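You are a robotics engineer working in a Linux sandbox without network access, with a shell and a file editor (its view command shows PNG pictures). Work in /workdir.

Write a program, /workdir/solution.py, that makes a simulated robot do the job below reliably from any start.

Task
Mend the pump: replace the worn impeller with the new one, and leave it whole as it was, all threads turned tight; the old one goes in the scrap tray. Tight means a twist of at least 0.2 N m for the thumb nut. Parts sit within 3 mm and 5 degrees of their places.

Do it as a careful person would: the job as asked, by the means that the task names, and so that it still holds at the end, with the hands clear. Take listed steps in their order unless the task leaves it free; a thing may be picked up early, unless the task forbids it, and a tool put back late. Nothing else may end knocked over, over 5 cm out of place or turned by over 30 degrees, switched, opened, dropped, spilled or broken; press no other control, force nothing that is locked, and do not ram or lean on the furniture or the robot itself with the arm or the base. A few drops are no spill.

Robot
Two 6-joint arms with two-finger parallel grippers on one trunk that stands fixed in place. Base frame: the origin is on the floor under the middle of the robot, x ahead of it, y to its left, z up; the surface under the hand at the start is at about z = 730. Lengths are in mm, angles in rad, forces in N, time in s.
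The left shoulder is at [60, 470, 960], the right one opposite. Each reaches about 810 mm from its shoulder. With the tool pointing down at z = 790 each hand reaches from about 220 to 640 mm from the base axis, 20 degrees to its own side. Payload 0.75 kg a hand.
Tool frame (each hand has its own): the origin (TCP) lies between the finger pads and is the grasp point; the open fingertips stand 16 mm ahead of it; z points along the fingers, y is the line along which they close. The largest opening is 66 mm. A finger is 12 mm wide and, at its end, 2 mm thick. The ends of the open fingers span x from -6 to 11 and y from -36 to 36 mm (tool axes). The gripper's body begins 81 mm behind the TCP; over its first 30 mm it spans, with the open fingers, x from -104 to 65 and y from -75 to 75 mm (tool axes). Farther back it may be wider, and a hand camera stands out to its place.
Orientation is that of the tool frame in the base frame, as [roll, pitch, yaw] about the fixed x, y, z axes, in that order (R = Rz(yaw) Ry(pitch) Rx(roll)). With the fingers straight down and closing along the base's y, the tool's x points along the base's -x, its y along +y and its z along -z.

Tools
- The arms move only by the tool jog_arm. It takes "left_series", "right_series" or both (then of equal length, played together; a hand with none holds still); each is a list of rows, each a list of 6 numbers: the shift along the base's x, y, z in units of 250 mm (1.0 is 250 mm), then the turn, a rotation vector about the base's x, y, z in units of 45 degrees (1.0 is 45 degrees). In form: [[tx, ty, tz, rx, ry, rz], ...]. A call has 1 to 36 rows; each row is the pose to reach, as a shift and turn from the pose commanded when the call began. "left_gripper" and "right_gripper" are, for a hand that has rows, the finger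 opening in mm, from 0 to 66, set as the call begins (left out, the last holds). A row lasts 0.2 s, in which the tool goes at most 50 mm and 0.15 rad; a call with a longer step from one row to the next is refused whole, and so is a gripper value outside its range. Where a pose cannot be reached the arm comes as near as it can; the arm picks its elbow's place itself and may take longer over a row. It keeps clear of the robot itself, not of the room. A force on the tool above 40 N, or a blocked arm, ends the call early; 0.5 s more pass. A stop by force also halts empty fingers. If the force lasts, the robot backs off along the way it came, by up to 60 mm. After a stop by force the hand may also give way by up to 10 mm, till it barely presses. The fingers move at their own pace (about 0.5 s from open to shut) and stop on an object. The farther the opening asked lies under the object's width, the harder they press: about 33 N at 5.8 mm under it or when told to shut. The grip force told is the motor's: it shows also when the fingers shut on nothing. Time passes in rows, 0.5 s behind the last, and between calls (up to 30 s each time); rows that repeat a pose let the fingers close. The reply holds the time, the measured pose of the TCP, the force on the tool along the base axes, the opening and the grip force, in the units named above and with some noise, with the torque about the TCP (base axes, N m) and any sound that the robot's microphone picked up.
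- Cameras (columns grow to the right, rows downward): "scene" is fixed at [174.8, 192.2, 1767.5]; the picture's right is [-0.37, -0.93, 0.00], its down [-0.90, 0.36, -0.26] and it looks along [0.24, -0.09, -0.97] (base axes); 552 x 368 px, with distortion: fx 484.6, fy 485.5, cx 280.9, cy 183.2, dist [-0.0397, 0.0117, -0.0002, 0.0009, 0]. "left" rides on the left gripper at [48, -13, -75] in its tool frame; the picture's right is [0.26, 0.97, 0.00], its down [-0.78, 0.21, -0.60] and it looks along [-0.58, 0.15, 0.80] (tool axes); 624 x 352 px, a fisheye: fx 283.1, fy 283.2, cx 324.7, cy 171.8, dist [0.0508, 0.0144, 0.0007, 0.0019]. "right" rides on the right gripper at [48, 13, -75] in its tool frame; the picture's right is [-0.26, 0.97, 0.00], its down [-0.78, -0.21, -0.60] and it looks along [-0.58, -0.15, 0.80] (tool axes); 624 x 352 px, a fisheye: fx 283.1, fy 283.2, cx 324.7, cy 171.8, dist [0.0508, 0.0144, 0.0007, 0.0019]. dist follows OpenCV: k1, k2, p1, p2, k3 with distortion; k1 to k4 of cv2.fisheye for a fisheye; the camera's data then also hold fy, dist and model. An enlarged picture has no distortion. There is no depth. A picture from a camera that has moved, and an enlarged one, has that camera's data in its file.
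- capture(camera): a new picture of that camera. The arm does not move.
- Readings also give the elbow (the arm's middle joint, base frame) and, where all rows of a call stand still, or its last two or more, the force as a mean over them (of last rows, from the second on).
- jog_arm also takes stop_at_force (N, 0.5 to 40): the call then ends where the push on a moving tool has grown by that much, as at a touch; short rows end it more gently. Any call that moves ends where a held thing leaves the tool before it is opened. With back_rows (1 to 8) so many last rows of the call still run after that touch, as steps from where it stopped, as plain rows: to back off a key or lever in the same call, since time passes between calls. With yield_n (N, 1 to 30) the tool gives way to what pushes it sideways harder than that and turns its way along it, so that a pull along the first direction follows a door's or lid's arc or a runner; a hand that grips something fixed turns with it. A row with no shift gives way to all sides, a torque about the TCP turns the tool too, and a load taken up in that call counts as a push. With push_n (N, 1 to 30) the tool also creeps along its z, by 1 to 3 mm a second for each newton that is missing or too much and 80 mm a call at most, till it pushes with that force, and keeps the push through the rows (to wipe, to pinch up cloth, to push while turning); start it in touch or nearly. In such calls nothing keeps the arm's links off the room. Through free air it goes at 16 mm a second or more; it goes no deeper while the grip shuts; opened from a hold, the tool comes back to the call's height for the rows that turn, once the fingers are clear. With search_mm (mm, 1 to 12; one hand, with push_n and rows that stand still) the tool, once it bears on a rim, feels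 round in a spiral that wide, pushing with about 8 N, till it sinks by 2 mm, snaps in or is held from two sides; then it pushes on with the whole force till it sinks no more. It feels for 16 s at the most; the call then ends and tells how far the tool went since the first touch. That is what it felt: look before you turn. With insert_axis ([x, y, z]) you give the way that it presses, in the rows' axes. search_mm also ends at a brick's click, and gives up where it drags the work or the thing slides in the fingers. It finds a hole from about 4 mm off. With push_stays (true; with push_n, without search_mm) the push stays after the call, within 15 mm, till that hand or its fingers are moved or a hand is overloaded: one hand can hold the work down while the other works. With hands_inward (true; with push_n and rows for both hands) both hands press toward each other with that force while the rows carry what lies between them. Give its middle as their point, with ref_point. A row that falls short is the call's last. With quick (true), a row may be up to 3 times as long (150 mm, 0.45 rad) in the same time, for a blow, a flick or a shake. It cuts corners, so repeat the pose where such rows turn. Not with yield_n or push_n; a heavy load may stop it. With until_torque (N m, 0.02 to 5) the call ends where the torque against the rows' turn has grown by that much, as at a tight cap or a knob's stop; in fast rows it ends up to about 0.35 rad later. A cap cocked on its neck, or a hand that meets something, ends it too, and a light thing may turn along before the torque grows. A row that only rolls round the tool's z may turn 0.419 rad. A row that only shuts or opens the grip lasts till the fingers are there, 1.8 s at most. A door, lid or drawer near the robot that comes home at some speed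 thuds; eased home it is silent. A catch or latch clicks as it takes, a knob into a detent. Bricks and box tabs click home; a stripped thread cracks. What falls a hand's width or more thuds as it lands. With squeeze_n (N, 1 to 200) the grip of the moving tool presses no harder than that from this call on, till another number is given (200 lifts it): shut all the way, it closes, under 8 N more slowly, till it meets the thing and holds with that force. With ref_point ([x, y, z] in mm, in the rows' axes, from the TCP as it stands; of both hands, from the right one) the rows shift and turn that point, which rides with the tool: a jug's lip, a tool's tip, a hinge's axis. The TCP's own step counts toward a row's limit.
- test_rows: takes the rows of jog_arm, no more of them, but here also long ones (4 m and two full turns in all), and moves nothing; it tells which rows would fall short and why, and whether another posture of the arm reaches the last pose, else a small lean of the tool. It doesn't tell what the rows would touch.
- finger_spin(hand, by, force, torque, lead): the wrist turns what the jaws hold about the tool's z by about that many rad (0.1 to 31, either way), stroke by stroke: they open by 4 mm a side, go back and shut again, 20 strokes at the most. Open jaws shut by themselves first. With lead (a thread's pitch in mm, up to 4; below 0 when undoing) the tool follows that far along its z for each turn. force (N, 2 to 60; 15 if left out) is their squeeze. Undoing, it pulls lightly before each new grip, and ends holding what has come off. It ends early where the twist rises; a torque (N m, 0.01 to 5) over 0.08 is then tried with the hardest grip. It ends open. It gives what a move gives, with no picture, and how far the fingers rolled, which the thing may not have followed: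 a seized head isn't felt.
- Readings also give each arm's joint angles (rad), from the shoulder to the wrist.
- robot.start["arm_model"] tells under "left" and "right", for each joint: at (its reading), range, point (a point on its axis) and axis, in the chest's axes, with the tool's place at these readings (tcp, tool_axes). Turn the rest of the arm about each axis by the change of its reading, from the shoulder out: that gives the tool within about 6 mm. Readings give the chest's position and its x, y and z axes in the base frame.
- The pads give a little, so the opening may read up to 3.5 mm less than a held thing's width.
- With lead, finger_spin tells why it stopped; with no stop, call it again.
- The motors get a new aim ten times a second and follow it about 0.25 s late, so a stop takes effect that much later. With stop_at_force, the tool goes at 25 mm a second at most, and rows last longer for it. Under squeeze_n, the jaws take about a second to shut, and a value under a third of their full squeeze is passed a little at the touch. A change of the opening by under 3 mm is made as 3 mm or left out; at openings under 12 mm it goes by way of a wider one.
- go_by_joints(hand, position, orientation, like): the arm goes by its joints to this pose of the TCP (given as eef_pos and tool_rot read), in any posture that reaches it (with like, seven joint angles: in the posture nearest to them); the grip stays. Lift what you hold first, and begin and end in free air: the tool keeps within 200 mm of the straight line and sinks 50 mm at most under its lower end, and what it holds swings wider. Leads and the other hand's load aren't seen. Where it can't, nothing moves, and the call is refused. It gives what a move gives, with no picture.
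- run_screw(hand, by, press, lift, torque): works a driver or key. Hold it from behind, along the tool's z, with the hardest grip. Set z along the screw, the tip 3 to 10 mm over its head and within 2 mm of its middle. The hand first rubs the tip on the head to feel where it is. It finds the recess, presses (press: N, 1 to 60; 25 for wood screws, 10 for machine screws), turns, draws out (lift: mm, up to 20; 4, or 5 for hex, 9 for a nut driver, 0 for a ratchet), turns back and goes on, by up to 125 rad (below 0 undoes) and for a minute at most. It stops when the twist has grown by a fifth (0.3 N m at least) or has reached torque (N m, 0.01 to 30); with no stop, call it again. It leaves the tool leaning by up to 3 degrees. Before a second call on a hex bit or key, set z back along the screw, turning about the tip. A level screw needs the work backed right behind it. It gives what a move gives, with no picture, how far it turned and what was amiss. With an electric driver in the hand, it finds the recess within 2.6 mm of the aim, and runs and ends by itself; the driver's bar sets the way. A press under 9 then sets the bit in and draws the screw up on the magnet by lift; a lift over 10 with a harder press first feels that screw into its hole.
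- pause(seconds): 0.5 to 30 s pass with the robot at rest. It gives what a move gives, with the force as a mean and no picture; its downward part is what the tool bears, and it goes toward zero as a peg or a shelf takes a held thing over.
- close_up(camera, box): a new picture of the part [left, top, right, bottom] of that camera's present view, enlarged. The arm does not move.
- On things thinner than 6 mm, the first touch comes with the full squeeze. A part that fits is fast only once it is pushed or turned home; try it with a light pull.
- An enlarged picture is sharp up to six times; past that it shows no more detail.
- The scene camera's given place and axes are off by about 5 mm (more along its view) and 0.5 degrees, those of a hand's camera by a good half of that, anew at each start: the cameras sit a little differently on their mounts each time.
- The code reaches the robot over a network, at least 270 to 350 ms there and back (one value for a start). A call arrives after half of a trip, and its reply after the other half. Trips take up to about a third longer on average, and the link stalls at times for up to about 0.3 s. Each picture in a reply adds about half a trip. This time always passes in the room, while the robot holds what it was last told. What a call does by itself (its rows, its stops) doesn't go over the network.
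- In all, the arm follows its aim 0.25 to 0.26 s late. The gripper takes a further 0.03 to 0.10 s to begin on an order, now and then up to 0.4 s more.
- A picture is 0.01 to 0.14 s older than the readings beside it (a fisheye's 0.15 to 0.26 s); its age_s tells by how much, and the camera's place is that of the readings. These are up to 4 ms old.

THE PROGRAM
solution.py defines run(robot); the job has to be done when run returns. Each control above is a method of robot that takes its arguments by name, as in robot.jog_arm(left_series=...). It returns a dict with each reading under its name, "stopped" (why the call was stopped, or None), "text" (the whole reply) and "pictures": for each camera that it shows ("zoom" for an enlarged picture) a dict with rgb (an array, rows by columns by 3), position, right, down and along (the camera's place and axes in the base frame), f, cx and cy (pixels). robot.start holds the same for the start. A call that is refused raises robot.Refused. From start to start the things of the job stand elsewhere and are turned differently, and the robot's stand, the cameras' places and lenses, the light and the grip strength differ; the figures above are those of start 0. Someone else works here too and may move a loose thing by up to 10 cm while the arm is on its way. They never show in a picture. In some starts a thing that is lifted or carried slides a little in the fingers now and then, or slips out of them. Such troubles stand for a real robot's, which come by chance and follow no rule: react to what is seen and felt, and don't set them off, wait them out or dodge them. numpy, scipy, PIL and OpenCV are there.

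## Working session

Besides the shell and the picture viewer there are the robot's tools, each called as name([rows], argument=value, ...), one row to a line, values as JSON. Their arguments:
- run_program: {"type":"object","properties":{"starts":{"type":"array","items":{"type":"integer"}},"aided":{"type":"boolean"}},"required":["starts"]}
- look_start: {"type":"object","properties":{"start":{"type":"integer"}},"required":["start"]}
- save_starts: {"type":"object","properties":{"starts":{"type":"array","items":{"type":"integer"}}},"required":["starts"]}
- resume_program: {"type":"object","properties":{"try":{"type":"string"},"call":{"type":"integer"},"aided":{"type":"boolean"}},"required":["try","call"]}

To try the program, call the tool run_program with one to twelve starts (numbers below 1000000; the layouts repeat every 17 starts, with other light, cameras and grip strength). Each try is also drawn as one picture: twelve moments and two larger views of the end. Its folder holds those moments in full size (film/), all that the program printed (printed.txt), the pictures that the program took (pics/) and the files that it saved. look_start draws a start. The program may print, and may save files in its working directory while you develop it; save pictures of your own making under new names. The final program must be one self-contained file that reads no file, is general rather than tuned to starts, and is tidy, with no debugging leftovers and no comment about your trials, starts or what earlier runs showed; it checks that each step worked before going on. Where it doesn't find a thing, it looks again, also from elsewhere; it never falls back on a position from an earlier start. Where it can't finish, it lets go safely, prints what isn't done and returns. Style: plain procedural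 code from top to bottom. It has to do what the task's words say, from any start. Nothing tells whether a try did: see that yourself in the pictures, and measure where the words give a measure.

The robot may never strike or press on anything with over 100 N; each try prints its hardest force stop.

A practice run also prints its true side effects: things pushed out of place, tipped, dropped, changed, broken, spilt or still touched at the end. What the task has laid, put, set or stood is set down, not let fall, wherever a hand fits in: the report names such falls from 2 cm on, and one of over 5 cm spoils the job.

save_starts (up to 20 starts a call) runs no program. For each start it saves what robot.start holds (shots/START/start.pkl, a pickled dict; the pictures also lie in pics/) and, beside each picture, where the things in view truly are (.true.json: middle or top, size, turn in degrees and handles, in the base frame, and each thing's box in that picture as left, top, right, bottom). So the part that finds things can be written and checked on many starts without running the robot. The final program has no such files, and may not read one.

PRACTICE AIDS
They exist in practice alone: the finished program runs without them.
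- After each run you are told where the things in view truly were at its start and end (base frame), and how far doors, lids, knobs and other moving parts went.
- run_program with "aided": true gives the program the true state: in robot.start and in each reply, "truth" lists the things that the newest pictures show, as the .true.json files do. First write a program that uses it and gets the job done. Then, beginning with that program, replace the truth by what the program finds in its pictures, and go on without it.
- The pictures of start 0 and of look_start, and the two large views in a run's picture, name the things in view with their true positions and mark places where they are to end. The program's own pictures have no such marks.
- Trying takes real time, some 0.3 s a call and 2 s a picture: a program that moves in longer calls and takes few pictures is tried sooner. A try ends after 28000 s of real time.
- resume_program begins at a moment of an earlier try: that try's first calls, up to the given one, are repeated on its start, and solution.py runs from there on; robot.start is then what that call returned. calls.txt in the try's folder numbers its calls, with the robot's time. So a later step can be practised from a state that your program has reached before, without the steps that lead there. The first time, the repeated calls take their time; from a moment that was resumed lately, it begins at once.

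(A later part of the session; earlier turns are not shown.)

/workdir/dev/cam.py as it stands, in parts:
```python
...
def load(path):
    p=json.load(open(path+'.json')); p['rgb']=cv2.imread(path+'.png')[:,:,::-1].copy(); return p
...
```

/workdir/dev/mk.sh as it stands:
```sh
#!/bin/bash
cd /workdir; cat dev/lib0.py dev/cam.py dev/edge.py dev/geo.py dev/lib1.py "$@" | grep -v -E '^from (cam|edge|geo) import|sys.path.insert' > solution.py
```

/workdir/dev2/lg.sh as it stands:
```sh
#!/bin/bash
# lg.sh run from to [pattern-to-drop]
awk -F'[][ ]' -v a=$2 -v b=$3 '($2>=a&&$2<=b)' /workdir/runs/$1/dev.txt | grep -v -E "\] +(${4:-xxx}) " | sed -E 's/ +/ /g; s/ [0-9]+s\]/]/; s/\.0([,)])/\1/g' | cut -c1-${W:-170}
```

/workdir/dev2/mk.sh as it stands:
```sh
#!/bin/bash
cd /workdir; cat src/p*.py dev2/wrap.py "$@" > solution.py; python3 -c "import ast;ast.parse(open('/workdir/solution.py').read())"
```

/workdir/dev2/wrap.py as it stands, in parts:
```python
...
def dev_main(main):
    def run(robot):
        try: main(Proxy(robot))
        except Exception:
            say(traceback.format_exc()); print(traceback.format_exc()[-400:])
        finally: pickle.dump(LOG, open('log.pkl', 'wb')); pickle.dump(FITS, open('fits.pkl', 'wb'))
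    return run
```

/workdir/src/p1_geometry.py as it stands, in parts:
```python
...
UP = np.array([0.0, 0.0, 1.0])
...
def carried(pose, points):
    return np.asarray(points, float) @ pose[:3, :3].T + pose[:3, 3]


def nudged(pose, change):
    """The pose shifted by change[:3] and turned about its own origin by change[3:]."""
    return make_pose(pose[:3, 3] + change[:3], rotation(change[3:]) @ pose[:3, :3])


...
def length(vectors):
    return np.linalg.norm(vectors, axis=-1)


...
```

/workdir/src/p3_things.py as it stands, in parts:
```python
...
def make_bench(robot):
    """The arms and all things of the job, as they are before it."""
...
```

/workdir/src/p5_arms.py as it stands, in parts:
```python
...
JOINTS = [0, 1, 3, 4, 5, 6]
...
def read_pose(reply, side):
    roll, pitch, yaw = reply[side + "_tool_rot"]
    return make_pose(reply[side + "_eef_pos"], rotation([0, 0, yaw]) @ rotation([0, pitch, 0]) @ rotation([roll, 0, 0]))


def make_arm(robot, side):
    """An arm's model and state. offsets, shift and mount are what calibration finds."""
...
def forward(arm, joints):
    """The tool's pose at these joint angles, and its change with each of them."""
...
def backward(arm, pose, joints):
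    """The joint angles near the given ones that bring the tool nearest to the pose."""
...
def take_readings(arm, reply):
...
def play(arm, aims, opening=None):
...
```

```bash
cd /workdir && cat dev2/wrap.py; cat dev2/sum.py; cat dev2/x11.py; dev2/lg.sh 024_start3 245 262
```

```text
# ================================================================ DEV ONLY
import pickle, time, traceback, os, copy
np.set_printoptions(precision=2, suppress=True, linewidth=170)
LOG, FITS = [], []
DEV = Record(n=0, t=0, fits=0, draw=False, last=None, bench=None)
D6 = np.array([1, 1, 1, 57.3, 57.3, 57.3])


class Proxy:
    def __init__(s, robot):
        s.r = robot; s.start = robot.start; s.Refused = robot.Refused
        s.note('start', {}, robot.start)
    def note(s, name, kw, r):
        DEV.t = r.get('t', DEV.t); DEV.last = r
        d = {k: v for k, v in r.items() if k not in ('pictures',)}
        d['pictures'] = {c: {k: v for k, v in p.items() if k != 'rgb'} for c, p in r.get('pictures', {}).items()}
        for p in r.get('pictures', {}).values(): p['n'] = DEV.n
        LOG.append(dict(n=DEV.n, name=name, kw=kw, r=d))
        if r.get('stopped'): say('STOP', r['stopped'])
        for line in r.get('text', '').split('\n'):
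            if name != 'start' and any(w in line for w in ('sound', 'reach', 'heard', 'slip', 'slid', 'left the')): say('TEXT', line)
    def __getattr__(s, name):
        if name.startswith('__'): raise AttributeError(name)
        f = getattr(s.r, name)
        def g(**kw):
            r = f(**kw); DEV.n += 1; s.note(name, kw, r); return r
        return g


def say(*a):
    with open('dev.txt', 'a') as f: print('[%d %.0fs]' % (DEV.n, DEV.t), *a, file=f)


def tr(name):
    name = name.split()[-1] if 'impeller' not in name else name
    return [(*t['centre'], t['yaw'], t['tilt']) for t in DEV.last.get('truth', []) if 'centre' in t and t['name'].endswith(name)]


def p6(T):
    return '(%.1f %.1f %.1f | h %.1f tilt %.1f %.1f)' % (*T[:3, 3], np.degrees(heading_of(T) if T[2, 2] > 0 else np.arctan2(-T[1, 0], -T[0, 0])), *np.degrees(T[:2, 2]))


_make_view = make_view
def make_view(picture, *a, **k):
    v = _make_view(picture, *a, **k); v.n = picture.get('n', 0); return v


_fit = fit
def fit(view, thing, others, spread, reach=12, find_edges=visible_edges):
    r = _fit(view, thing, others, spread, reach, find_edges); DEV.fits += 1
    name = getattr(thing, 'name', 'fingers')
    say('  fit', DEV.fits, name, 'share %.2f n %d' % (r.share, r.count), p6(r.pose), 'moved', difference(r.pose, thing.pose) * D6, tr(name) or '')
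    b = DEV.bench
    if b is not None and name != 'fingers':
        FITS.append(dict(k=DEV.fits, n=view.n, name=name, pose=thing.pose.copy(), spread=spread, reach=reach, view=view.pose.copy(), result=r, truth=tr(name),
                         fingers=[(f.pose.copy()) for f in view.hiding if f.name == 'fingers'], widths=(b.left.width, b.right.width), held=[a.held and a.held.name for a in (b.left, b.right)],
                         state={t.name: (None if t.pose is None else t.pose.copy(), t.seated, (np.eye(4) if t.seat is None else t.seat.copy())) for t in [b.pump, b.tray, *b.parts]}))
    return r


def _st(arm): return 'F %s T %s w %.1f %.0f' % (arm.force, arm.torque, arm.width, arm.squeeze)
_move, _settle, _roll, _feel, _setf, _cal, _mb = move, settle, roll, feel_for_hole, set_fingers, calibrate, make_bench
def make_bench(robot):
    DEV.bench = _mb(robot); return DEV.bench
def move(arm, goal, *a, **k):
    r = _move(arm, goal, *a, **k)
    say('    move', arm.side, p6(goal), 'off', -difference(goal, tool_pose(arm)) * D6, _st(arm))
    return r
def settle(arm, goal, *a, **k):
    n = DEV.n; r = _settle(arm, goal, *a, **k)
    say('    settle', DEV.n - n, 'off', -difference(goal, tool_pose(arm)) * D6, 'trim', arm.trim * 1e3)
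    return r
def roll(arm, end, opening=None, **k):
    r = _roll(arm, end, opening, **k); say('    roll %.3f at %.3f' % (end, arm.joints[5]), opening, tool_pose(arm)[:3, 3] - DEV.bench.pump.pose[:3, 3], _st(arm)); return r
def feel_for_hole(arm, goal, *a):
    r = _feel(arm, goal, *a); say('    FEEL', a, 'off', -difference(goal, tool_pose(arm)) * D6, _st(arm)); return r
def set_fingers(arm, opening, *a):
    r = _setf(arm, opening, *a); say('    fingers', opening, _st(arm)); return r
def calibrate(arm, bench):
    _cal(arm, bench); say('calib', arm.side, np.degrees(arm.offsets), arm.shift, difference(arm.mount, arm.given_mount) * D6)


def _traced(name):
    f = globals()[name]
    def g(*a, **k):
        say(name.upper(), *[getattr(x, 'name', None) or x.side for x in a if hasattr(x, 'name') or hasattr(x, 'side')])
        try: return f(*a, **k)
        except RuntimeError as e:
            if not hasattr(e, 'told'): say('TROUBLE in', name, e); e.told = 1
            raise
    globals()[name] = g
for _n in ('pick', 'park', 'scrap', 'insert', 'install', 'undo', 'tighten', 'search', 'set_down', 'check_grasp', 'spot_from_afar', 'spot_from_hand', 'recover', 'is_on_seat', 'press_home', 'pull_tight', 'fasten', 'take_off', 'take_off_nut', 'survey', 'withdraw'):
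    if _n in globals(): _traced(_n)


def checkpoint(tag, bench):
    keep = bench.robot
    for a in (bench, bench.left, bench.right): a.robot = None
    pickle.dump((DEV.n, bench), open('state_%s.pkl' % tag, 'wb'))
    for a in (bench, bench.left, bench.right): a.robot = keep
    say('CHECKPOINT', tag, 'call', DEV.n)


_attempt = attempt
def attempt(bench, step, *a):
    DEV.step = getattr(DEV, 'step', -1) + 1
    checkpoint('%02d' % DEV.step, bench)
    return _attempt(bench, step, *a)


def restore(path, robot):
    DEV.n, bench = pickle.load(open(path, 'rb'))
    for a in (bench, bench.left, bench.right): a.robot = robot
    DEV.bench = bench
    return bench


def dev_main(main):
    def run(robot):
        try: main(Proxy(robot))
        except Exception:
            say(traceback.format_exc()); print(traceback.format_exc()[-400:])
        finally: pickle.dump(LOG, open('log.pkl', 'wb')); pickle.dump(FITS, open('fits.pkl', 'wb'))
    return run
import sys,re,glob,os
for a in sys.argv[1:]:
  for run in sorted(glob.glob('/workdir/runs/%s*'%a)):
    if not os.path.exists(run+'/dev.txt'): continue
    L=open(run+'/dev.txt').read().split('\n'); out=[]; step=''; tw=[]
    for i,l in enumerate(L):
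        m=re.match(r'\[(\d+) (\d+)s\] +(.*)',l)
        if not m:
            if l.strip(): out.append(l[:140])
            continue
        n,t,x=m.groups()
        if x.startswith('CHECKPOINT'): step=x.split()[1]
        if x.startswith('TROUBLE'): out.append('%s@%s %s'%(step,n,x[11:]))
        elif x.startswith('FEEL'): out.append('%s@%s feel%s'%(step,n,x[6:9]))
        elif x.startswith('STOP') and 'torque grew' not in x: out.append('%s@%s %s'%(step,n,x[:110]))
        elif x.startswith('TEXT') and not re.search('heard: (pop|snap)$',x): out.append('%s@%s %s'%(step,n,x[:110]))
        elif x.startswith('PULL_TIGHT'):
            k=i+3; v=[]
            while k<len(L) and ' roll ' in L[k] and ' None ' in L[k]: v.append(float(re.search(r'T \[(.*?)\]',L[k]).group(1).split()[-1])); k+=1
            tw.append('%d:%.2f'%(len(v),v[-1] if v else 0))
    print(os.path.basename(run),'n',n,'t',t,'twist',tw,'|',' ; '.join(out))

def experiment(robot):
    import itertools
    bench = restore('/workdir/runs/022_start6/state_06.pkl', robot)
    bench.ground = make_ground(bench.pump.pose)
    arm = bench.left
    take_readings(arm, robot.start); anchor(arm)
    rng = np.random.default_rng(SEED)
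    def truth(part):
        rest(arm); robot.capture(camera='scene')
        return [(t['name'], t['centre'], t['tilt']) for t in DEV.last['truth'] if 'centre' in t and t['name'].endswith(part.name.split()[-1])]
    for part in [*bench.nuts, bench.cap]:
        for k in range(4):
            pick(arm, bench, part, 0)
            here = tool_pose(arm); h = rng.uniform(40, 150)
            side = circle(60, 1, rng.uniform(0, 7))[0] * (h > 110)
            move(arm, raised(here, h - 30))
            arm.held = None
            goal = nudged(here, [*side, h, 0, 0, 0])
            follow(arm, straight_path(arm, goal, 25), part.width + 3)
            t = truth(part)
            print(part.name, 'h %.0f' % h, side.round(), t)
            mine = min(t, key=lambda x: length(np.array(x[1])[:2] - here[:2, 3]))
            if mine[2] > 5: break
            part.pose = upright([*here[:2, 3], BOARD_TOP]); search(bench, part)
SEED = 1
run = dev_main(experiment)
[245] move right (619.5 -135.3 788.1 | h 8.2 tilt 16.5 2.4) off [-0.31 -0.96 -1.43 -0.02 0.05 -0.22] F [ 7.8 5.4 -0.3] T [-0.05 0.16 0.02] w 33.1 0
[246] move right (619.5 -135.3 772.1 | h 8.2 tilt 16.5 2.4) off [ 1.23 0.11 2.74 0.21 -0.45 -0.05] F [7.5 4.7 1.2] T [0.01 0.17 0. ] w 33.1 0
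[250] settle 4 off [ 0.91 0.26 2.41 0.85 -1.06 0.18] trim [ 0.59 1.92 -2.11 1.32 1.11 -1.31]
[251] fingers 0 F [-7.1 -4.6 0.3] T [ 0.11 -0.14 0.03] w 18.2 33
[252] move right (618.6 -134.8 790.0 | h 8.0 tilt 17.0 3.2) off [-0.58 -0.27 -1.27 -0.24 0.26 0.1 ] F [-5.6 -4. -2.3] T [ 0.02 -0.08 0.02] w 18.1 32
[253] move right (618.0 -135.1 924.0 | h 8.1 tilt 16.7 3) off [-2.06 2.24 6.93 1.95 -2.8 0.05] F [-2.9 -2.3 -1.2] T [-0.02 0.02 0. ] w 18.1 33
[254] STOP stopped in row 5 (right hand): the force on the tool passed its limit at 40 N (the readings are from after the stop); the commanded pose is now the measured on
[255] TROUBLE in park the right arm fell short: stopped in row 5 (right hand): the force on the tool passed its limit at 40 N (the readings are from after the stop); the 
[255] RECOVER
[256] move right (572.1 -123.3 856.5 | h 15.9 tilt 13.4 2.6) off [-2.6 -0.3 -6.64 -0.28 0.64 0.17] F [-2.8 -2. -4. ] T [ 0.07 -0.11 0.04] w 18.1 33
[257] move right (569.5 -123.6 924.0 | h 16.1 tilt 12.8 2.4) off [-1.67 0.07 -8.51 -0.31 0.65 0.28] F [ 8. 5.5 -0.4] T [-0.06 0.12 0.01] w 18.1 33
[257] INSTALL new impeller
[257] PARK right new impeller
[258] move right (567.8 -123.6 924.0 | h 16.4 tilt 12.1 2.1) off [-1.9 -0.44 -3.18 -0.15 0.5 -0.06] F [-1.7 -1.1 -2.7] T [ 0. -0.04 0.01] w 18.1 33
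[259] move right (337.5 6.9 924.0 | h 61.3 tilt 16.8 26.6) off [ 1.53 -0.5 -1.38 -0.23 0.15 -0.03] F [-0.3 0.1 -2.9] T [ 0.11 -0.04 -0.06] w 18.1 33
[260] move right (337.5 6.9 802.2 | h 61.3 tilt 16.8 26.6) off [-0.79 -0.78 -1.71 -0.32 0.12 0.03] F [ 1.1 1.3 -2.8] T [-0.14 0.11 -0.03] w 18.1 33
[260] SET_DOWN right
[260] CHECK_GRASP right
[261] fit 57 new impeller share 0.61 n 78 (341.5 13.3 766.4 | h 51.4 tilt -0.2 0.4) moved [ 0.3 1.34 -3.93 -0.01 -0.14 0.01] [(348, 6, 778, 38, 4)]
[261] fit 58 new impeller share 0.71 n 90 (342.5 14.1 766.7 | h 51.4 tilt -2.8 -1.9) moved [ 1.26 2.19 -3.61 2.26 -2.74 0.02] [(348, 6, 778, 38, 4)]
[262] move right (337.9 6.0 803.4 | h 60.4 tilt 14.5 24.7) off [-1.17 -0.68 -2.04 -0.49 0.09 0.36] F [-0.5 0.4 -3.9] T [ 0.02 0.04 -0.03] w 18.1 33
```

```bash
cd /workdir && cat dev2/off.py; python3 - <<'E'
import pickle, numpy as np
np.set_printoptions(precision=3, suppress=True, linewidth=170)
L=pickle.load(open('runs/024_start3/log.pkl','rb'))
for e in L:
    if 252<=e['n']<=256:
        print(e['n'], e['name'])
        for k,v in e['kw'].items():
            if k.endswith('series'): print(np.array(v)*([250]*3+[45]*3))
            else: print(k,v)
        r=e['r']; print(r['right_eef_pos'], r['right_tool_rot'], r['right_joint angles'], r['right_elbow'], r['right_ft_force'], r['stopped'], r['t'])
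        if e['n']==254: print(r['text'])
E
```

```text
# offline helpers: load pictures of a run as views
import glob,pickle,json,os,sys
exec(''.join(open(f).read() for f in sorted(glob.glob('/workdir/src/p*.py'))))
np.set_printoptions(precision=2,suppress=True,linewidth=170)
def load_run(run):
    L=pickle.load(open(run+'/log.pkl','rb'))
    files=sorted(glob.glob(run+'/pics/*.png'),key=lambda f:int(os.path.basename(f).split('_')[0]))
    files=[f for f in files if not os.path.basename(f).startswith('000')]
    P=[l for l in L[1:] if l['r']['pictures']]
    assert len(P)==len(files),(len(P),len(files))
    out={}; w={}
    for l in L:
        for s in('left','right'):
            if s+'_grip_width' in l['r']: w[s]=l['r'][s+'_grip_width']
        l['w']=dict(w)
    for l,f in zip(P,files):
        p=dict(list(l['r']['pictures'].values())[0]); p['file']=f; p['w']=l['w']; p['n']=l['n']; p['camera']=l['kw']['camera']; p['truth']=l['r'].get('truth')
        out[int(os.path.basename(f).split('_')[0])]=p
    return out
def rgb(p):
    p=dict(p); p['rgb']=cv2.imread(p['file'])[:,:,::-1].copy(); return p
def arm_view(arm,p):
    p=rgb(p); arm.width=p['w'][arm.side]
    tool=make_pose(-arm.camera_shift)@given_pose(p)@inverse(arm.given_mount)
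    arm.joints=joints_for(arm,tool)
    return hand_view(arm,p)
def rectify(view,centre,half,px=8,tick=5):
    s=np.arange(-half*px,half*px+1)/px
    g=np.stack([*np.meshgrid(-s,-s)[::-1],np.zeros((len(s),)*2)],-1)+centre
    im=np.clip(255*(np.clip(sample(view.image,project(view,g)),0,255)/255)**0.7,0,255).astype(np.uint8)[:,:,::-1].copy()
    for k in range(-(half//tick)*tick,half+1,tick):
        c=int((k+half)*px); m=int(half*px)
        cv2.line(im,(c,m-4),(c,m+4),(0,0,255) if k%(2*tick)==0 else (255,0,0),1); cv2.line(im,(m-4,c),(m+4,c),(0,0,255) if k%(2*tick)==0 else (255,0,0),1)
    return im
def circ(view,centre,r0,dr=1.2):
    """fit a level circle at centre height: returns centre shift and radius"""
    c=np.array(centre,float); r=r0
    for it in range(3):
        d=np.c_[circle(1,120),np.zeros(120)]; o=np.arange(-dr,dr+1e-6,dr/30)
        pts=c+d[:,None]*(r+o)[None,:,None]
        uv=project(view,pts); pr=sample(view.image,uv); s=length(pr[:,2:]-pr[:,:-2]); k=s.argmax(1); e=o[1:-1][k]; w=np.minimum(s.max(1),np.percentile(s.max(1),60))*in_picture(view,uv[:,30])*(k>0)*(k<len(o)-3)
        w=w*np.isinf(cast(view.hiding,view.pose[:3,3],unit(pts[:,30]-view.pose[:3,3]))[0])
        A=np.c_[d[:,:2],np.ones(120)]; x=np.zeros(3)
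        for sc in (1,.5,.25,.12,.12):
            ww=w/(1+((e-A@x)/sc)**2)**2; x=np.linalg.solve(A.T@(A*ww[:,None])+1e-6*np.eye(3),A.T@(ww*e))
        c[:2]+=x[:2]; r+=x[2]
    return np.r_[c[:2]-np.array(centre)[:2],r,np.mean((np.abs(e-A@x)<.15)&(w>0))]
def grid(ims,cols,out='/workdir/v.png'):
    H=max(i.shape[0] for i in ims); W=max(i.shape[1] for i in ims)
    o=np.zeros((H*((len(ims)+cols-1)//cols),W*cols,3),np.uint8)
    for k,i in enumerate(ims): o[k//cols*H:k//cols*H+i.shape[0],k%cols*W:k%cols*W+i.shape[1]]=i
    cv2.imwrite(out,o)
class _R:
    start=pickle.load(open('/workdir/shots/0/start.pkl','rb'))
_runs={}
def records(run):
    if run not in _runs: _runs[run]=({p['n']:p for p in load_run(run).values()},pickle.load(open(run+'/fits.pkl','rb')))
    return _runs[run][1]
def rebuild(run,f):
    records(run); p=rgb(_runs[run][0][f['n']]); b=make_bench(_R)
    for t in [b.pump,b.tray,*b.parts]:
        t.pose,t.seated,seat=f['state'][t.name]
        if hasattr(t,'seat'): t.seat=seat
    b.ground=make_ground(b.pump.pose); hid=[]
    for T in f['fingers']:
        g=make_fingers(f['widths'][p['camera']=='right']); g.pose=T; hid.append(g)
    v=make_view(p,f['view'],hid); v.camera=p['camera']; v.file=p['file']
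    t=assembly(b) if f['name']=='pump' else [t for t in [b.tray,*b.parts] if t.name==f['name']][0]
    return v,b,Record(**{**vars(t),'pose':f['pose']})
def overlay(view,thing,oth,k=None,crop=True,label=''):
    k=k or (2 if view.grain==1 else 1)
    im=cv2.resize((255*(np.clip(view.image,0,255)/255)**.75).astype(np.uint8),None,fx=k,fy=k,interpolation=cv2.INTER_CUBIC)
    e=visible_edges(view,thing,oth)
    if len(e.points):
        uv=project(view,carried(thing.pose,e.points)); tg,w=match_edges(view,uv,e,2)
        for u,t,n,ww in zip(uv,tg,e.normals,w):
            good=ww>0 and abs((t-u)@n)<view.grain
            cv2.circle(im,tuple(np.round(((u+.5)*k-.5)*16).astype(int).tolist()),24,(0,255,0) if good else (255,0,0),-1,cv2.LINE_AA,4)
        if crop:
            lo=np.maximum(uv.min(0)*k-30,0).astype(int); hi=(uv.max(0)*k+30).astype(int); im=im[lo[1]:hi[1],lo[0]:hi[0]]
            s=460/max(im.shape[:2]); im=cv2.resize(im,None,fx=s,fy=s,interpolation=cv2.INTER_AREA if s<1 else cv2.INTER_CUBIC)
    im=im[:,:,::-1].copy(); cv2.putText(im,label,(3,14),cv2.FONT_HERSHEY_SIMPLEX,.45,(0,255,255),1); return im
def refit(run,f,draw=False,spread=None):
    v,b,t=rebuild(run,f); oth=[b.ground,*others(b,t)]
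    r=best_fit(v,b,t,[t.pose],spread or f['spread'])
    r.moved=difference(r.pose,t.pose)*[1,1,1,57.3,57.3,57.3] if hasattr(r,'pose') else np.zeros(6)
    if draw: r.im=overlay(v,Record(**{**vars(t),'pose':getattr(r,'pose',t.pose)}),oth,label='%s #%d %.2f n%d'%(run[5:],f['k'],r.share,r.count))
    return r
252 jog_arm
[[ 2.619  3.186 25.089  1.192 -1.072 -0.061]
 [ 2.453  3.054 28.836  1.19  -1.074 -0.072]
 [ 2.287  2.921 32.583  1.188 -1.076 -0.083]
 [ 2.121  2.788 36.33   1.186 -1.077 -0.094]
 [ 2.121  2.788 36.33   1.186 -1.077 -0.094]
 [-1.021  0.361 17.851  0.305  0.145 -0.174]]
[621.2, -142.6, 786.3] [-3.129, 0.323, -2.995] [0.571, 1.14, 0.0, 0.616, -0.159, 1.1, 0.478] [310.0, -308.9, 1031.1] [-5.6, -4.0, -2.3] None 566.4
253 jog_arm
[[  0.433   0.256  22.176   0.274  -0.694   0.159]
 [ -0.13   -0.157  35.699   0.416  -0.98    0.124]
 [ -0.209   1.986  62.256   1.116  -1.907   0.184]
 [ -1.24    1.206  84.824   1.375  -2.367   0.121]
 [ -2.27    0.413 107.391   1.646  -2.819   0.053]
 [ -3.301  -0.393 129.956   1.93   -3.262  -0.023]
 [ -4.876  -1.521 112.391   0.542  -1.108  -0.081]
 [ -4.896  -1.582 119.168   0.633  -1.236  -0.113]
 [ -4.896  -1.582 119.168   0.633  -1.236  -0.113]
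 [ -3.339  -2.912 134.207   1.335  -2.481  -0.365]]
[620.7, -140.2, 928.7] [3.127, 0.377, -3.012] [0.576, 1.012, 0.0, 0.403, -0.148, 1.379, 0.445] [300.1, -314.0, 1068.0] [-2.9, -2.3, -1.2] None 569.3
254 jog_arm
[[ -11.437    8.001   19.89     1.05    -1.556    2.163]
 [ -24.496   14.713   18.779    1.047   -2.08     4.799]
 [ -46.15    25.907   17.046    1.083   -2.965    9.104]
 [ -67.747   37.096   15.429    1.165   -3.868   13.335]
 [ -89.316   48.277   13.917    1.288   -4.792   17.505]
 [-110.868   59.447   12.507    1.452   -5.739   21.617]
 [-132.409   70.607   11.195    1.655   -6.709   25.674]
 [-153.942   81.757    9.982    1.895   -7.705   29.675]
 [-175.471   92.897    8.865    2.171   -8.727   33.622]
 [-196.997  104.028    7.845    2.483   -9.778   37.513]
 [-218.522  115.15     6.922    2.828  -10.859   41.348]
 [-240.048  126.264    6.096    3.206  -11.97    45.127]
 [-261.576  137.369    5.365    3.616  -13.113   48.85 ]
 [-276.648  145.138    4.911    3.921  -13.933   51.423]
 [-283.108  148.467    4.731    4.056  -14.29    52.516]
 [-283.108  148.467    4.731    4.056  -14.29    52.516]
 [-281.526  148.064   -6.292    3.271  -13.248   52.4  ]]
[575.1, -127.9, 836.8] [-3.1, 0.264, -2.859] [0.627, 0.942, 0.0, 0.826, -0.14, 1.145, 0.391] [285.1, -307.1, 1087.9] [-2.8, -4.1, -2.2] stopped in row 5 (right hand): the force on the tool passed its limit at 40 N (the readings are from after the stop); the commanded pose is now the measured one 571.0
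t: 571.0
left_eef_pos: [334.3, 593.4, 1013.1]
left_tool_rot: [3.116, 0.0, -2.672]
left_ft_force: [0.1, 0.3, 0.4]
left_torque: [0.02, -0.03, 0.02]
left_grip_width: 65.9
left_grip_force: 0.1
left_joint angles: [-0.405, -0.178, 0.0, 1.927, -0.028, 1.395, 0.07]
left_elbow: [64.9, 472.0, 1266.0]
right_eef_pos: [575.1, -127.9, 836.8]
right_tool_rot: [-3.1, 0.264, -2.859]
right_ft_force: [-2.8, -4.1, -2.2]
right_torque: [0.12, 0.06, 0.0]
right_grip_width: 18.1
right_grip_force: 33.3
right_joint angles: [0.627, 0.942, 0.0, 0.826, -0.14, 1.145, 0.391]
right_elbow: [285.1, -307.1, 1087.9]
right joints allow a turn about the tool's z of: [2.618, -3.316]
chest position: [0.1, -0.0, 959.9]
chest axes: [[1.0, 0.0, -0.0001], [0.0, 1.0, 0.0001], [0.0001, -0.0001, 1.0]]
stops so far: 1, the hardest at 40 N
stopped in row 5 (right hand): the force on the tool passed its limit at 40 N (the readings are from after the stop); the commanded pose is now the measured one
255 go_by_joints
hand right
position [579.1638058251364, -124.91811969255785, 856.9641098607395]
orientation [-3.113097020465538, 0.29780328424684155, -2.8612434812425627]
[575.7, -130.3, 833.9] [-3.098, 0.26, -2.861] [0.623, 0.942, 0.0, 0.834, -0.14, 1.138, 0.393] [285.0, -307.9, 1088.0] [5.6, 4.4, -1.6] None 572.0
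256 jog_arm
[[ 2.62  -0.556 18.06   0.744 -0.944 -0.08 ]
 [ 2.467 -0.699 22.057  0.74  -0.947 -0.096]
 [ 2.315 -0.841 26.055  0.738 -0.949 -0.111]
 [ 2.162 -0.983 30.053  0.736 -0.951 -0.127]
 [ 2.009 -1.125 34.05   0.735 -0.953 -0.142]
 [ 2.009 -1.125 34.05   0.735 -0.953 -0.142]
 [ 0.396 -2.75  17.037 -0.189  0.176 -0.23 ]]
[573.3, -130.6, 847.2] [-3.096, 0.248, -2.859] [0.625, 0.93, 0.0, 0.812, -0.134, 1.183, 0.384] [284.0, -309.0, 1092.0] [-2.8, -2.0, -4.0] None 574.4
```

```bash
cd /workdir && python3 - <<'E'
exec(open('dev2/off.py').read())
b=make_bench(_R); arm=b.right
print(arm.points-arm.points[1], arm.axes)
for e in np.arange(0,1.3,0.1):
    T=forward(arm,np.array([0,1,e,0,1.2,0]))[0]
    print('%.1f %.1f'%(e,length(carried(T,-200*UP)-arm.points[1])))
rows=[]
for run in sorted(glob.glob('runs/02[0-4]*')):
    if not os.path.exists(run+'/log.pkl'): continue
    for e in pickle.load(open(run+'/log.pkl','rb')):
        if e['name']!='jog_arm': continue
        s='left' if 'left_series' in e['kw'] else 'right'
        rows.append((e['r'][s+'_joint angles'][3], length(np.array(e['r'][s+'_ft_force']))))
rows=np.array(rows)
for lo in np.arange(0.2,1.6,0.1):
    m=(rows[:,0]>=lo)&(rows[:,0]<lo+.1)
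    if m.sum(): print('%.1f n %d median %.1f max %.1f'%(lo,m.sum(),np.median(rows[m,1]),rows[m,1].max()))
E
python3 - <<'E'
import json,glob
for k in range(17):
    f=glob.glob('/workdir/shots/%d/pics/*scene*.true.json'%k) or glob.glob('/workdir/shots/%d/*scene*.true.json'%k)
    t=json.load(open(f[0])); t=t if isinstance(t,list) else t.get('things',t)
    print(k,[(x['name'][:14],x.get('centre') or x.get('top'),x.get('yaw')) for x in t if any(w in x['name'] for w in('new','tray','casing','pump body','housing')) or x['name']=='pump'])
E
```

```text
[[  0.    0.  -48.1]
 [  0.    0.    0. ]
 [136.4 205.6 180.7]
 [242.1 364.9 239.6]
 [294.9 444.5 269.1]
 [294.  443.2 164.4]] [[ 0.    0.    1.  ]
 [-0.83  0.55  0.  ]
 [-0.83  0.55  0.  ]
 [ 0.53  0.8   0.29]
 [-0.83  0.55  0.  ]
 [-0.01 -0.01 -1.  ]]
0.0 602.7
0.1 604.9
0.2 605.7
0.3 604.8
0.4 602.5
0.5 598.7
0.6 593.4
0.7 586.6
0.8 578.3
0.9 568.6
1.0 557.5
1.1 544.9
1.2 531.0
0.3 n 12 median 6.0 max 10.4
0.4 n 65 median 6.5 max 12.6
0.5 n 122 median 6.7 max 13.6
0.6 n 292 median 5.9 max 13.5
0.7 n 404 median 5.5 max 16.7
0.8 n 200 median 4.3 max 11.5
0.9 n 636 median 4.0 max 10.3
1.0 n 412 median 3.2 max 10.2
1.1 n 376 median 3.2 max 10.7
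1.2 n 731 median 2.9 max 10.0
1.3 n 427 median 2.9 max 8.3
1.4 n 329 median 2.4 max 8.1
1.5 n 855 median 2.0 max 10.1
0 [('new impeller', [466.0, 67.0, 753.0], -152.0), ('scrap tray', [339.0, -40.0, 746.0], -90.0), ('scrap tray', [339.0, -40.0, 754.0], -90.0)]
1 [('new impeller', [470.0, -142.0, 753.0], 120.0), ('scrap tray', [339.0, -140.0, 746.0], -90.0), ('scrap tray', [339.0, -140.0, 754.0], -90.0)]
2 [('new impeller', [617.0, -195.0, 753.0], 136.0), ('scrap tray', [439.0, -140.0, 746.0], -90.0), ('scrap tray', [439.0, -140.0, 754.0], -90.0)]
3 [('new impeller', [624.0, -146.0, 752.0], -8.0), ('scrap tray', [480.0, -37.0, 746.0], 93.0), ('scrap tray', [480.0, -37.0, 754.0], 93.0)]
4 [('new impeller', [446.0, -21.0, 753.0], -179.0), ('scrap tray', [339.0, -140.0, 746.0], -90.0), ('scrap tray', [339.0, -140.0, 754.0], -90.0)]
5 [('new impeller', [538.0, -184.0, 753.0], 43.0), ('scrap tray', [339.0, -140.0, 746.0], -90.0), ('scrap tray', [339.0, -140.0, 754.0], -90.0)]
6 [('new impeller', [474.0, -146.0, 753.0], 95.0), ('scrap tray', [339.0, -140.0, 746.0], -90.0), ('scrap tray', [339.0, -140.0, 754.0], -90.0)]
7 [('new impeller', [442.0, -59.0, 753.0], -92.0), ('scrap tray', [389.0, -190.0, 746.0], -90.0), ('scrap tray', [389.0, -190.0, 754.0], -90.0)]
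8 [('new impeller', [505.0, -166.0, 753.0], -71.0), ('scrap tray', [339.0, -140.0, 746.0], -90.0), ('scrap tray', [339.0, -140.0, 754.0], -90.0)]
9 [('new impeller', [478.0, -239.0, 753.0], -119.0), ('scrap tray', [457.0, -76.0, 746.0], -179.0), ('scrap tray', [457.0, -76.0, 754.0], -179.0)]
10 [('new impeller', [553.0, -243.0, 753.0], 10.0), ('scrap tray', [389.0, -190.0, 746.0], -90.0), ('scrap tray', [389.0, -190.0, 754.0], -90.0)]
11 [('new impeller', [476.0, -158.0, 753.0], -29.0), ('scrap tray', [339.0, -140.0, 746.0], -90.0), ('scrap tray', [339.0, -140.0, 754.0], -90.0)]
12 [('new impeller', [415.0, 36.0, 753.0], 177.0), ('scrap tray', [430.0, -117.0, 746.0], 40.0), ('scrap tray', [430.0, -117.0, 754.0], 40.0)]
13 [('new impeller', [485.0, -155.0, 753.0], -34.0), ('scrap tray', [339.0, -140.0, 746.0], -90.0), ('scrap tray', [339.0, -140.0, 754.0], -90.0)]
14 [('new impeller', [371.0, -63.0, 753.0], -10.0), ('scrap tray', [384.0, -207.0, 746.0], -71.0), ('scrap tray', [384.0, -207.0, 754.0], -71.0)]
15 [('new impeller', [477.0, -29.0, 753.0], -11.0), ('scrap tray', [339.0, -140.0, 746.0], -90.0), ('scrap tray', [339.0, -140.0, 754.0], -90.0)]
16 [('new impeller', [523.0, -236.0, 753.0], 24.0), ('scrap tray', [339.0, -190.0, 746.0], -90.0), ('scrap tray', [339.0, -190.0, 754.0], -90.0)]
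```

```bash
cd /workdir && sed -n 250,258p runs/024_start3/calls.txt; cat > solution.py <<'E'
import pickle, numpy as np
def run(robot):
    L=pickle.load(open('/workdir/runs/024_start3/log.pkl','rb'))
    rows=[e for e in L if e['n']==254][0]['kw']['right_series']
    r=robot.start
    print(r['t'], r['right_eef_pos'], r['right_joint angles'])
    r=robot.jog_arm(right_series=rows[:4])
    print(r['t'], r['right_eef_pos'], r['right_tool_rot'], r['right_joint angles'], r['right_ft_force'], r['stopped'])
    robot.capture(camera='right'); robot.capture(camera='scene')
E
```

```text
250 562.5 s jog_arm
251 564.1 s jog_arm
252 566.4 s jog_arm
253 569.3 s jog_arm
254 571.0 s jog_arm
255 572.0 s go_by_joints
256 574.4 s jog_arm
257 576.6 s jog_arm
258 578.1 s jog_arm
```

resume_program(try="024_start3", call=253, aided=true)

```text
start 3: the program ran to its end; ended at 572 s after 3 calls; force stops 1, the hardest at 40 N; side effects: impeller is still touched; picture: runs/025_start3/film.png
truly, at the start (base frame, mm): new impeller middle [624.0, -146.0, 752.0], turned -8.0 degrees; pump cover middle [479.0, 130.0, 852.0], turned -90.0 degrees; inlet strainer middle [479.0, 130.0, 863.0], turned -90.0 degrees; thumb nut middle [479.0, 196.0, 858.0], turned -90.0 degrees; thumb nut middle [479.0, 64.0, 858.0], turned -90.0 degrees; scrap tray top [480.0, -37.0, 746.0], turned 93.0 degrees; coolant pump middle [486.0, 130.0, 802.0], turned -90.0 degrees; scrap tray middle [480.0, -37.0, 754.0], turned 93.0 degrees; pump board middle [459.0, 130.0, 742.0], turned -90.0 degrees
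truly, at the end (base frame, mm): new impeller middle [578.0, -131.0, 819.0], turned -6.0 degrees; pump cover middle [531.0, 435.0, 754.0], turned -90.0 degrees; inlet strainer middle [396.0, 435.0, 759.0], turned -90.0 degrees; hub cap middle [551.0, 310.0, 749.0], turned -57.0 degrees; thumb nut middle [478.0, 310.0, 750.0], turned 4.0 degrees; thumb nut middle [411.0, 309.0, 750.0], turned 48.0 degrees; worn impeller middle [481.0, -37.0, 757.0], turned -137.0 degrees; scrap tray top [480.0, -37.0, 746.0], turned 93.0 degrees; scrap tray middle [480.0, -37.0, 754.0], turned 93.0 degrees; coolant pump middle [486.0, 130.0, 802.0], turned -90.0 degrees; pump board middle [459.0, 130.0, 742.0], turned -90.0 degrees; leaflet middle [741.0, 136.0, 863.0], turned -88.0 degrees
569.3 [620.6, -140.1, 928.7] [0.576, 1.012, 0.0, 0.403, -0.148, 1.379, 0.445]
571.0 [572.4, -127.0, 835.3] [-3.1, 0.26, -2.851] [0.63, 0.939, 0.0, 0.836, -0.14, 1.14, 0.389] [-3.6, -3.3, -2.1] stopped in row 4 (right hand): the force on the tool passed its limit at 40 N (the readings are from after the stop); the commanded pose is now the measured one
```

```bash
cd /workdir && cat > solution.py <<'E'
import pickle, numpy as np
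def run(robot):
    L=pickle.load(open('/workdir/runs/024_start3/log.pkl','rb'))
    rows=np.array([e for e in L if e['n']==254][0]['kw']['right_series'])
    r=robot.start
    print(r['t'], r['right_eef_pos'], r['right_joint angles'])
    print(robot.test_rows(right_series=rows.tolist())['text'][-400:])
    last=np.zeros(6)
    for row in rows[:5]:
        r=robot.jog_arm(right_series=[(row-last).tolist()]); last=row
        print(r['t'], r['right_eef_pos'], r['right_tool_rot'], r['right_joint angles'], r['right_ft_force'], r['stopped'], r['text'].split('\n')[-1][:150])
        if r['stopped']: break
E
```

```text
(no output)
```

resume_program(try="024_start3", call=253)

```text
start 3: the program ran to its end; ended at 572 s after 3 calls; force stops 0; side effects: impeller is still touched; picture: runs/026_start3/film.png
truly, at the start (base frame, mm): new impeller middle [624.0, -146.0, 752.0], turned -8.0 degrees; pump cover middle [479.0, 130.0, 852.0], turned -90.0 degrees; inlet strainer middle [479.0, 130.0, 863.0], turned -90.0 degrees; thumb nut middle [479.0, 196.0, 858.0], turned -90.0 degrees; thumb nut middle [479.0, 64.0, 858.0], turned -90.0 degrees; scrap tray top [480.0, -37.0, 746.0], turned 93.0 degrees; coolant pump middle [486.0, 130.0, 802.0], turned -90.0 degrees; scrap tray middle [480.0, -37.0, 754.0], turned 93.0 degrees; pump board middle [459.0, 130.0, 742.0], turned -90.0 degrees
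truly, at the end (base frame, mm): new impeller middle [594.0, -137.0, 831.0], turned -9.0 degrees; pump cover middle [531.0, 435.0, 754.0], turned -90.0 degrees; inlet strainer middle [396.0, 435.0, 759.0], turned -90.0 degrees; hub cap middle [551.0, 310.0, 749.0], turned -57.0 degrees; thumb nut middle [478.0, 310.0, 750.0], turned 4.0 degrees; thumb nut middle [411.0, 309.0, 750.0], turned 48.0 degrees; worn impeller middle [482.0, -37.0, 757.0], turned -137.0 degrees; scrap tray top [480.0, -37.0, 746.0], turned 93.0 degrees; scrap tray middle [480.0, -37.0, 754.0], turned 93.0 degrees; coolant pump middle [486.0, 130.0, 802.0], turned -90.0 degrees; leaflet middle [741.0, 136.0, 863.0], turned -88.0 degrees; pump board middle [459.0, 130.0, 742.0], turned -90.0 degrees
569.3 [620.6, -140.1, 928.7] [0.576, 1.012, 0.0, 0.403, -0.148, 1.379, 0.445]
every row is in reach
570.8 [609.2, -135.3, 896.8] [-3.135, 0.339, -2.972] [0.592, 0.988, 0.0, 0.552, -0.148, 1.299, 0.44] [21.0, 14.3, -4.0] None chest axes: [[1.0, 0.0, -0.0001], [0.0, 1.0, 0.0], [0.0001, 0.0, 1.0]]
572.2 [592.3, -133.7, 850.4] [-3.112, 0.273, -2.923] [0.604, 0.988, 0.0, 0.689, -0.138, 1.225, 0.421] [-6.6, -5.5, -3.1] stopped in row 1 (right hand): the arm was blocked; the commanded pose is now the measured one stopped in row 1 (right hand): the arm was blocked; the commanded pose is now the measured one
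```

```bash
cd /workdir && cat > dev2/aims.py <<'E'
exec(open('/workdir/dev2/off.py').read())
np.set_printoptions(precision=3,suppress=True,linewidth=170)
run,side,a,b_=sys.argv[1],sys.argv[2],int(sys.argv[3]),int(sys.argv[4])
L=pickle.load(open('/workdir/runs/%s/log.pkl'%run,'rb'))
class R: start=L[0]['r']
arm=make_arm(R,side); cmd=None
for e in L[1:]:
    kw,r=e['kw'],e['r']
    if e['name']=='go_by_joints' and kw['hand']==side:
        cmd=read_pose({side+'_eef_pos':kw['position'],side+'_tool_rot':kw['orientation']},side)
    elif e['name']=='jog_arm' and side+'_series' in kw:
        rows=np.array(kw[side+'_series'])*([250]*3+[np.pi/4]*3); q=np.array(r[side+'_joint angles'])[JOINTS]
        if a<=e['n']<=b_:
            print(e['n'],'measured',q,'model',backward(arm,read_pose(r,side),q),r[side+'_ft_force'])
            if len(sys.argv)>5:
                for row in rows: print('        ',backward(arm,nudged(cmd,row),q))
            else: print('    aim     ',backward(arm,nudged(cmd,rows[-1]),q))
        cmd=nudged(cmd,rows[-1])
E
python3 dev2/aims.py 024_start3 right 252 257 v
```

```text
252 measured [ 0.571  1.14   0.616 -0.159  1.1    0.478] model [ 0.572  1.141  0.615 -0.16   1.101  0.478] [-5.6, -4.0, -2.3]
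         [ 0.572  1.095  0.613 -0.158  1.077  0.48 ]
         [ 0.572  1.09   0.612 -0.157  1.084  0.479]
         [ 0.572  1.084  0.61  -0.157  1.091  0.478]
         [ 0.572  1.079  0.608 -0.156  1.099  0.477]
         [ 0.572  1.079  0.608 -0.156  1.099  0.477]
         [ 0.572  1.104  0.613 -0.159  1.094  0.48 ]
253 measured [ 0.576  1.012  0.403 -0.148  1.379  0.445] model [ 0.576  1.011  0.407 -0.149  1.378  0.446] [-2.9, -2.3, -1.2]
         [ 0.572  1.067  0.617 -0.159  1.115  0.474]
         [ 0.573  1.042  0.621 -0.159  1.13   0.472]
         [ 0.575  1.007  0.605 -0.155  1.16   0.468]
         [ 0.575  0.979  0.587 -0.154  1.197  0.464]
         [ 0.575  0.959  0.553 -0.152  1.242  0.458]
         [ 0.575  0.95   0.498 -0.15   1.296  0.45 ]
         [ 0.575  1.004  0.44  -0.149  1.344  0.444]
         [ 0.575  1.01   0.407 -0.148  1.369  0.441]
         [ 0.575  1.01   0.407 -0.148  1.369  0.441]
         [ 0.573  0.984  0.413 -0.15   1.364  0.443]
254 measured [ 0.627  0.942  0.826 -0.14   1.145  0.391] model [ 0.627  0.941  0.828 -0.14   1.142  0.393] [-2.8, -4.1, -2.2]
         [ 0.59   0.877  0.561 -0.145  1.288  0.434]
         [ 0.609  0.802  0.709 -0.142  1.205  0.417]
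         [ 0.64   0.713  0.882 -0.137  1.102  0.384]
         [ 0.672  0.645  1.014 -0.132  1.021  0.349]
         [ 0.705  0.588  1.121 -0.127  0.951  0.314]
         [ 0.74   0.541  1.213 -0.121  0.888  0.279]
         [ 0.776  0.5    1.292 -0.115  0.832  0.245]
         [ 0.813  0.464  1.361 -0.109  0.781  0.212]
         [ 0.85   0.433  1.422 -0.103  0.733  0.179]
         [ 0.889  0.406  1.475 -0.097  0.689  0.148]
         [ 0.929  0.384  1.52  -0.092  0.647  0.118]
         [ 0.97   0.365  1.56  -0.088  0.608  0.089]
         [ 1.012  0.35   1.593 -0.085  0.571  0.063]
         [ 1.042  0.342  1.613 -0.083  0.547  0.045]
         [ 1.054  0.339  1.621 -0.083  0.537  0.038]
         [ 1.054  0.339  1.621 -0.083  0.537  0.038]
         [ 1.052  0.362  1.616 -0.085  0.541  0.04 ]
256 measured [ 0.625  0.93   0.812 -0.134  1.183  0.384] model [ 0.625  0.93   0.81  -0.135  1.186  0.384] [-2.8, -2.0, -4.0]
         [ 0.623  0.886  0.814 -0.137  1.153  0.387]
         [ 0.623  0.883  0.808 -0.137  1.163  0.386]
         [ 0.623  0.879  0.801 -0.136  1.173  0.384]
         [ 0.623  0.875  0.795 -0.136  1.183  0.383]
         [ 0.623  0.872  0.788 -0.135  1.193  0.382]
         [ 0.623  0.872  0.788 -0.135  1.193  0.382]
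         [ 0.623  0.897  0.793 -0.138  1.189  0.385]
257 measured [ 0.625  0.916  0.616 -0.126  1.405  0.356] model [ 0.625  0.914  0.62  -0.126  1.403  0.357] [8.0, 5.5, -0.4]
         [ 0.625  0.869  0.781 -0.132  1.215  0.378]
         [ 0.625  0.859  0.75  -0.131  1.255  0.373]
         [ 0.625  0.851  0.683 -0.129  1.33   0.365]
         [ 0.625  0.903  0.621 -0.127  1.39   0.359]
         [ 0.625  0.906  0.589 -0.126  1.418  0.356]
         [ 0.625  0.906  0.589 -0.126  1.418  0.356]
         [ 0.625  0.882  0.594 -0.129  1.413  0.358]
```

```bash
cd /workdir && cat > dev2/x12.py <<'E'

def experiment(robot):
    np.set_printoptions(precision=3)
    L=pickle.load(open('/workdir/runs/024_start3/log.pkl','rb'))
    class R: start=L[0]['r']
    R.start['pictures']=pickle.load(open('/workdir/shots/3/start.pkl','rb'))['pictures']
    arm=make_arm(R,'right'); arm.robot=robot
    take_readings(arm, robot.start)
    arm.aim=np.array([0.573,0.984,0.413,-0.15,1.364,0.443])
    def go(d):
        aim=arm.aim+d
        try: play(arm,[aim])
        except RuntimeError as e: print(e)
        print('aim',aim[1:3],'at',arm.joints[1:3],'lag %.3f'%(arm.joints[1]-aim[1]),arm.force,arm.torque)
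    for k in range(6): go(np.array([0,-0.02,0,0,0.02,0]))
    for k in range(6): go(np.array([0,0,0.05,0,-0.05,0]))
    for k in range(4): go(np.array([0,-0.02,0,0,0.02,0]))
run = dev_main(experiment)
E
dev2/mk.sh dev2/x12.py
```

```text
(no output)
```

resume_program(try="024_start3", call=253)

```text
start 3: the program ran to its end; ended at 586 s after 16 calls; force stops 0; side effects: impeller is still touched; picture: runs/027_start3/film.png
truly, at the start (base frame, mm): new impeller middle [624.0, -146.0, 752.0], turned -8.0 degrees; pump cover middle [479.0, 130.0, 852.0], turned -90.0 degrees; inlet strainer middle [479.0, 130.0, 863.0], turned -90.0 degrees; thumb nut middle [479.0, 196.0, 858.0], turned -90.0 degrees; thumb nut middle [479.0, 64.0, 858.0], turned -90.0 degrees; scrap tray top [480.0, -37.0, 746.0], turned 93.0 degrees; coolant pump middle [486.0, 130.0, 802.0], turned -90.0 degrees; scrap tray middle [480.0, -37.0, 754.0], turned 93.0 degrees; pump board middle [459.0, 130.0, 742.0], turned -90.0 degrees
truly, at the end (base frame, mm): new impeller middle [603.0, -158.0, 909.0], turned -12.0 degrees; pump cover middle [531.0, 435.0, 754.0], turned -90.0 degrees; inlet strainer middle [396.0, 435.0, 759.0], turned -90.0 degrees; hub cap middle [551.0, 310.0, 749.0], turned -57.0 degrees; thumb nut middle [478.0, 310.0, 750.0], turned 4.0 degrees; thumb nut middle [411.0, 309.0, 750.0], turned 48.0 degrees; worn impeller middle [482.0, -37.0, 757.0], turned -137.0 degrees; scrap tray top [480.0, -37.0, 746.0], turned 93.0 degrees; scrap tray middle [480.0, -37.0, 754.0], turned 93.0 degrees; leaflet middle [741.0, 136.0, 863.0], turned -88.0 degrees; coolant pump middle [486.0, 130.0, 802.0], turned -90.0 degrees; pump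 board middle [459.0, 130.0, 742.0], turned -90.0 degrees
aim [0.964 0.413] at [1.009 0.41 ] lag 0.045 [-4.  -2.3 -4.1] [ 0.1  -0.12  0.01]
aim [0.944 0.413] at [1.012 0.41 ] lag 0.068 [ 9.2  5.6 -1.5] [ 0.09 -0.14  0.01]
aim [0.924 0.413] at [0.983 0.423] lag 0.059 [10.8  7.  -1.7] [ 0.08 -0.1   0.02]
aim [0.904 0.413] at [0.957 0.438] lag 0.053 [ 9.8  6.5 -1.5] [ 0.08 -0.02  0.03]
aim [0.884 0.413] at [0.943 0.433] lag 0.059 [ 0.9  0.  -4.2] [ 0.04 -0.09  0.02]
aim [0.864 0.413] at [0.909 0.445] lag 0.045 [ 8.5  5.9 -2.5] [ 0.13 -0.08  0.08]
aim [0.864 0.463] at [0.914 0.485] lag 0.050 [11.3  7.2 -1. ] [-0.11  0.06 -0.03]
aim [0.864 0.513] at [0.907 0.548] lag 0.043 [11.5  7.7 -0.8] [-0.05  0.1  -0.05]
aim [0.864 0.563] at [0.91  0.566] lag 0.046 [ 9.5  6.2 -1.1] [-0.12  0.12  0.  ]
aim [0.864 0.613] at [0.909 0.602] lag 0.045 [ 8.   5.4 -0.5] [-0.13  0.09 -0.03]
aim [0.864 0.663] at [0.91  0.649] lag 0.046 [ 7.9  5.5 -0.9] [-0.07  0.11 -0.06]
aim [0.864 0.713] at [0.909 0.726] lag 0.045 [10.3  7.5 -2.6] [-0.09  0.08 -0.05]
aim [0.844 0.713] at [0.895 0.734] lag 0.051 [10.7  6.9 -2.1] [ 0.04 -0.16  0.02]
aim [0.824 0.713] at [0.875 0.734] lag 0.051 [ 6.3  4.4 -2.7] [ 0.02 -0.17  0.02]
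aim [0.804 0.713] at [0.862 0.731] lag 0.058 [ 0.7  0.6 -4.6] [ 0.1  -0.09  0.01]
aim [0.784 0.713] at [0.839 0.727] lag 0.055 [ 5.7  4.9 -2.4] [ 0.07 -0.12  0.03]
```

```bash
cd /workdir && cat > dev2/x12.py <<'E'

def experiment(robot):
    np.set_printoptions(precision=3)
    L=pickle.load(open('/workdir/runs/024_start3/log.pkl','rb'))
    class R: start=L[0]['r']
    R.start['pictures']=pickle.load(open('/workdir/shots/3/start.pkl','rb'))['pictures']
    arm=make_arm(R,'right'); arm.robot=robot
    take_readings(arm, robot.start)
    arm.aim=np.array([0.573,0.984,0.413,-0.15,1.364,0.443])
    def go(d,n=1):
        aim=arm.aim+d
        try: play(arm,np.linspace(arm.aim,aim,n+1)[1:])
        except RuntimeError as e: print(e)
        print('aim',aim[1:3],'at',arm.joints[1:3],'lag %.3f'%(arm.joints[1]-aim[1]),arm.force,arm.torque)
    go(np.array([0.017,-0.107,0.148,0,-0.076,0]))
    for k in range(3): go(np.zeros(6),2)
    for k in range(2): go(np.array([0,-0.01,0,0,0.01,0]))
    for k in range(2): go(np.array([0,0.05,0,0,-0.05,0]))
    for k in range(2): go(np.array([0,-0.1,0,0,0.1,0]))
run = dev_main(experiment)
E
dev2/mk.sh dev2/x12.py
```

```text
(no output)
```

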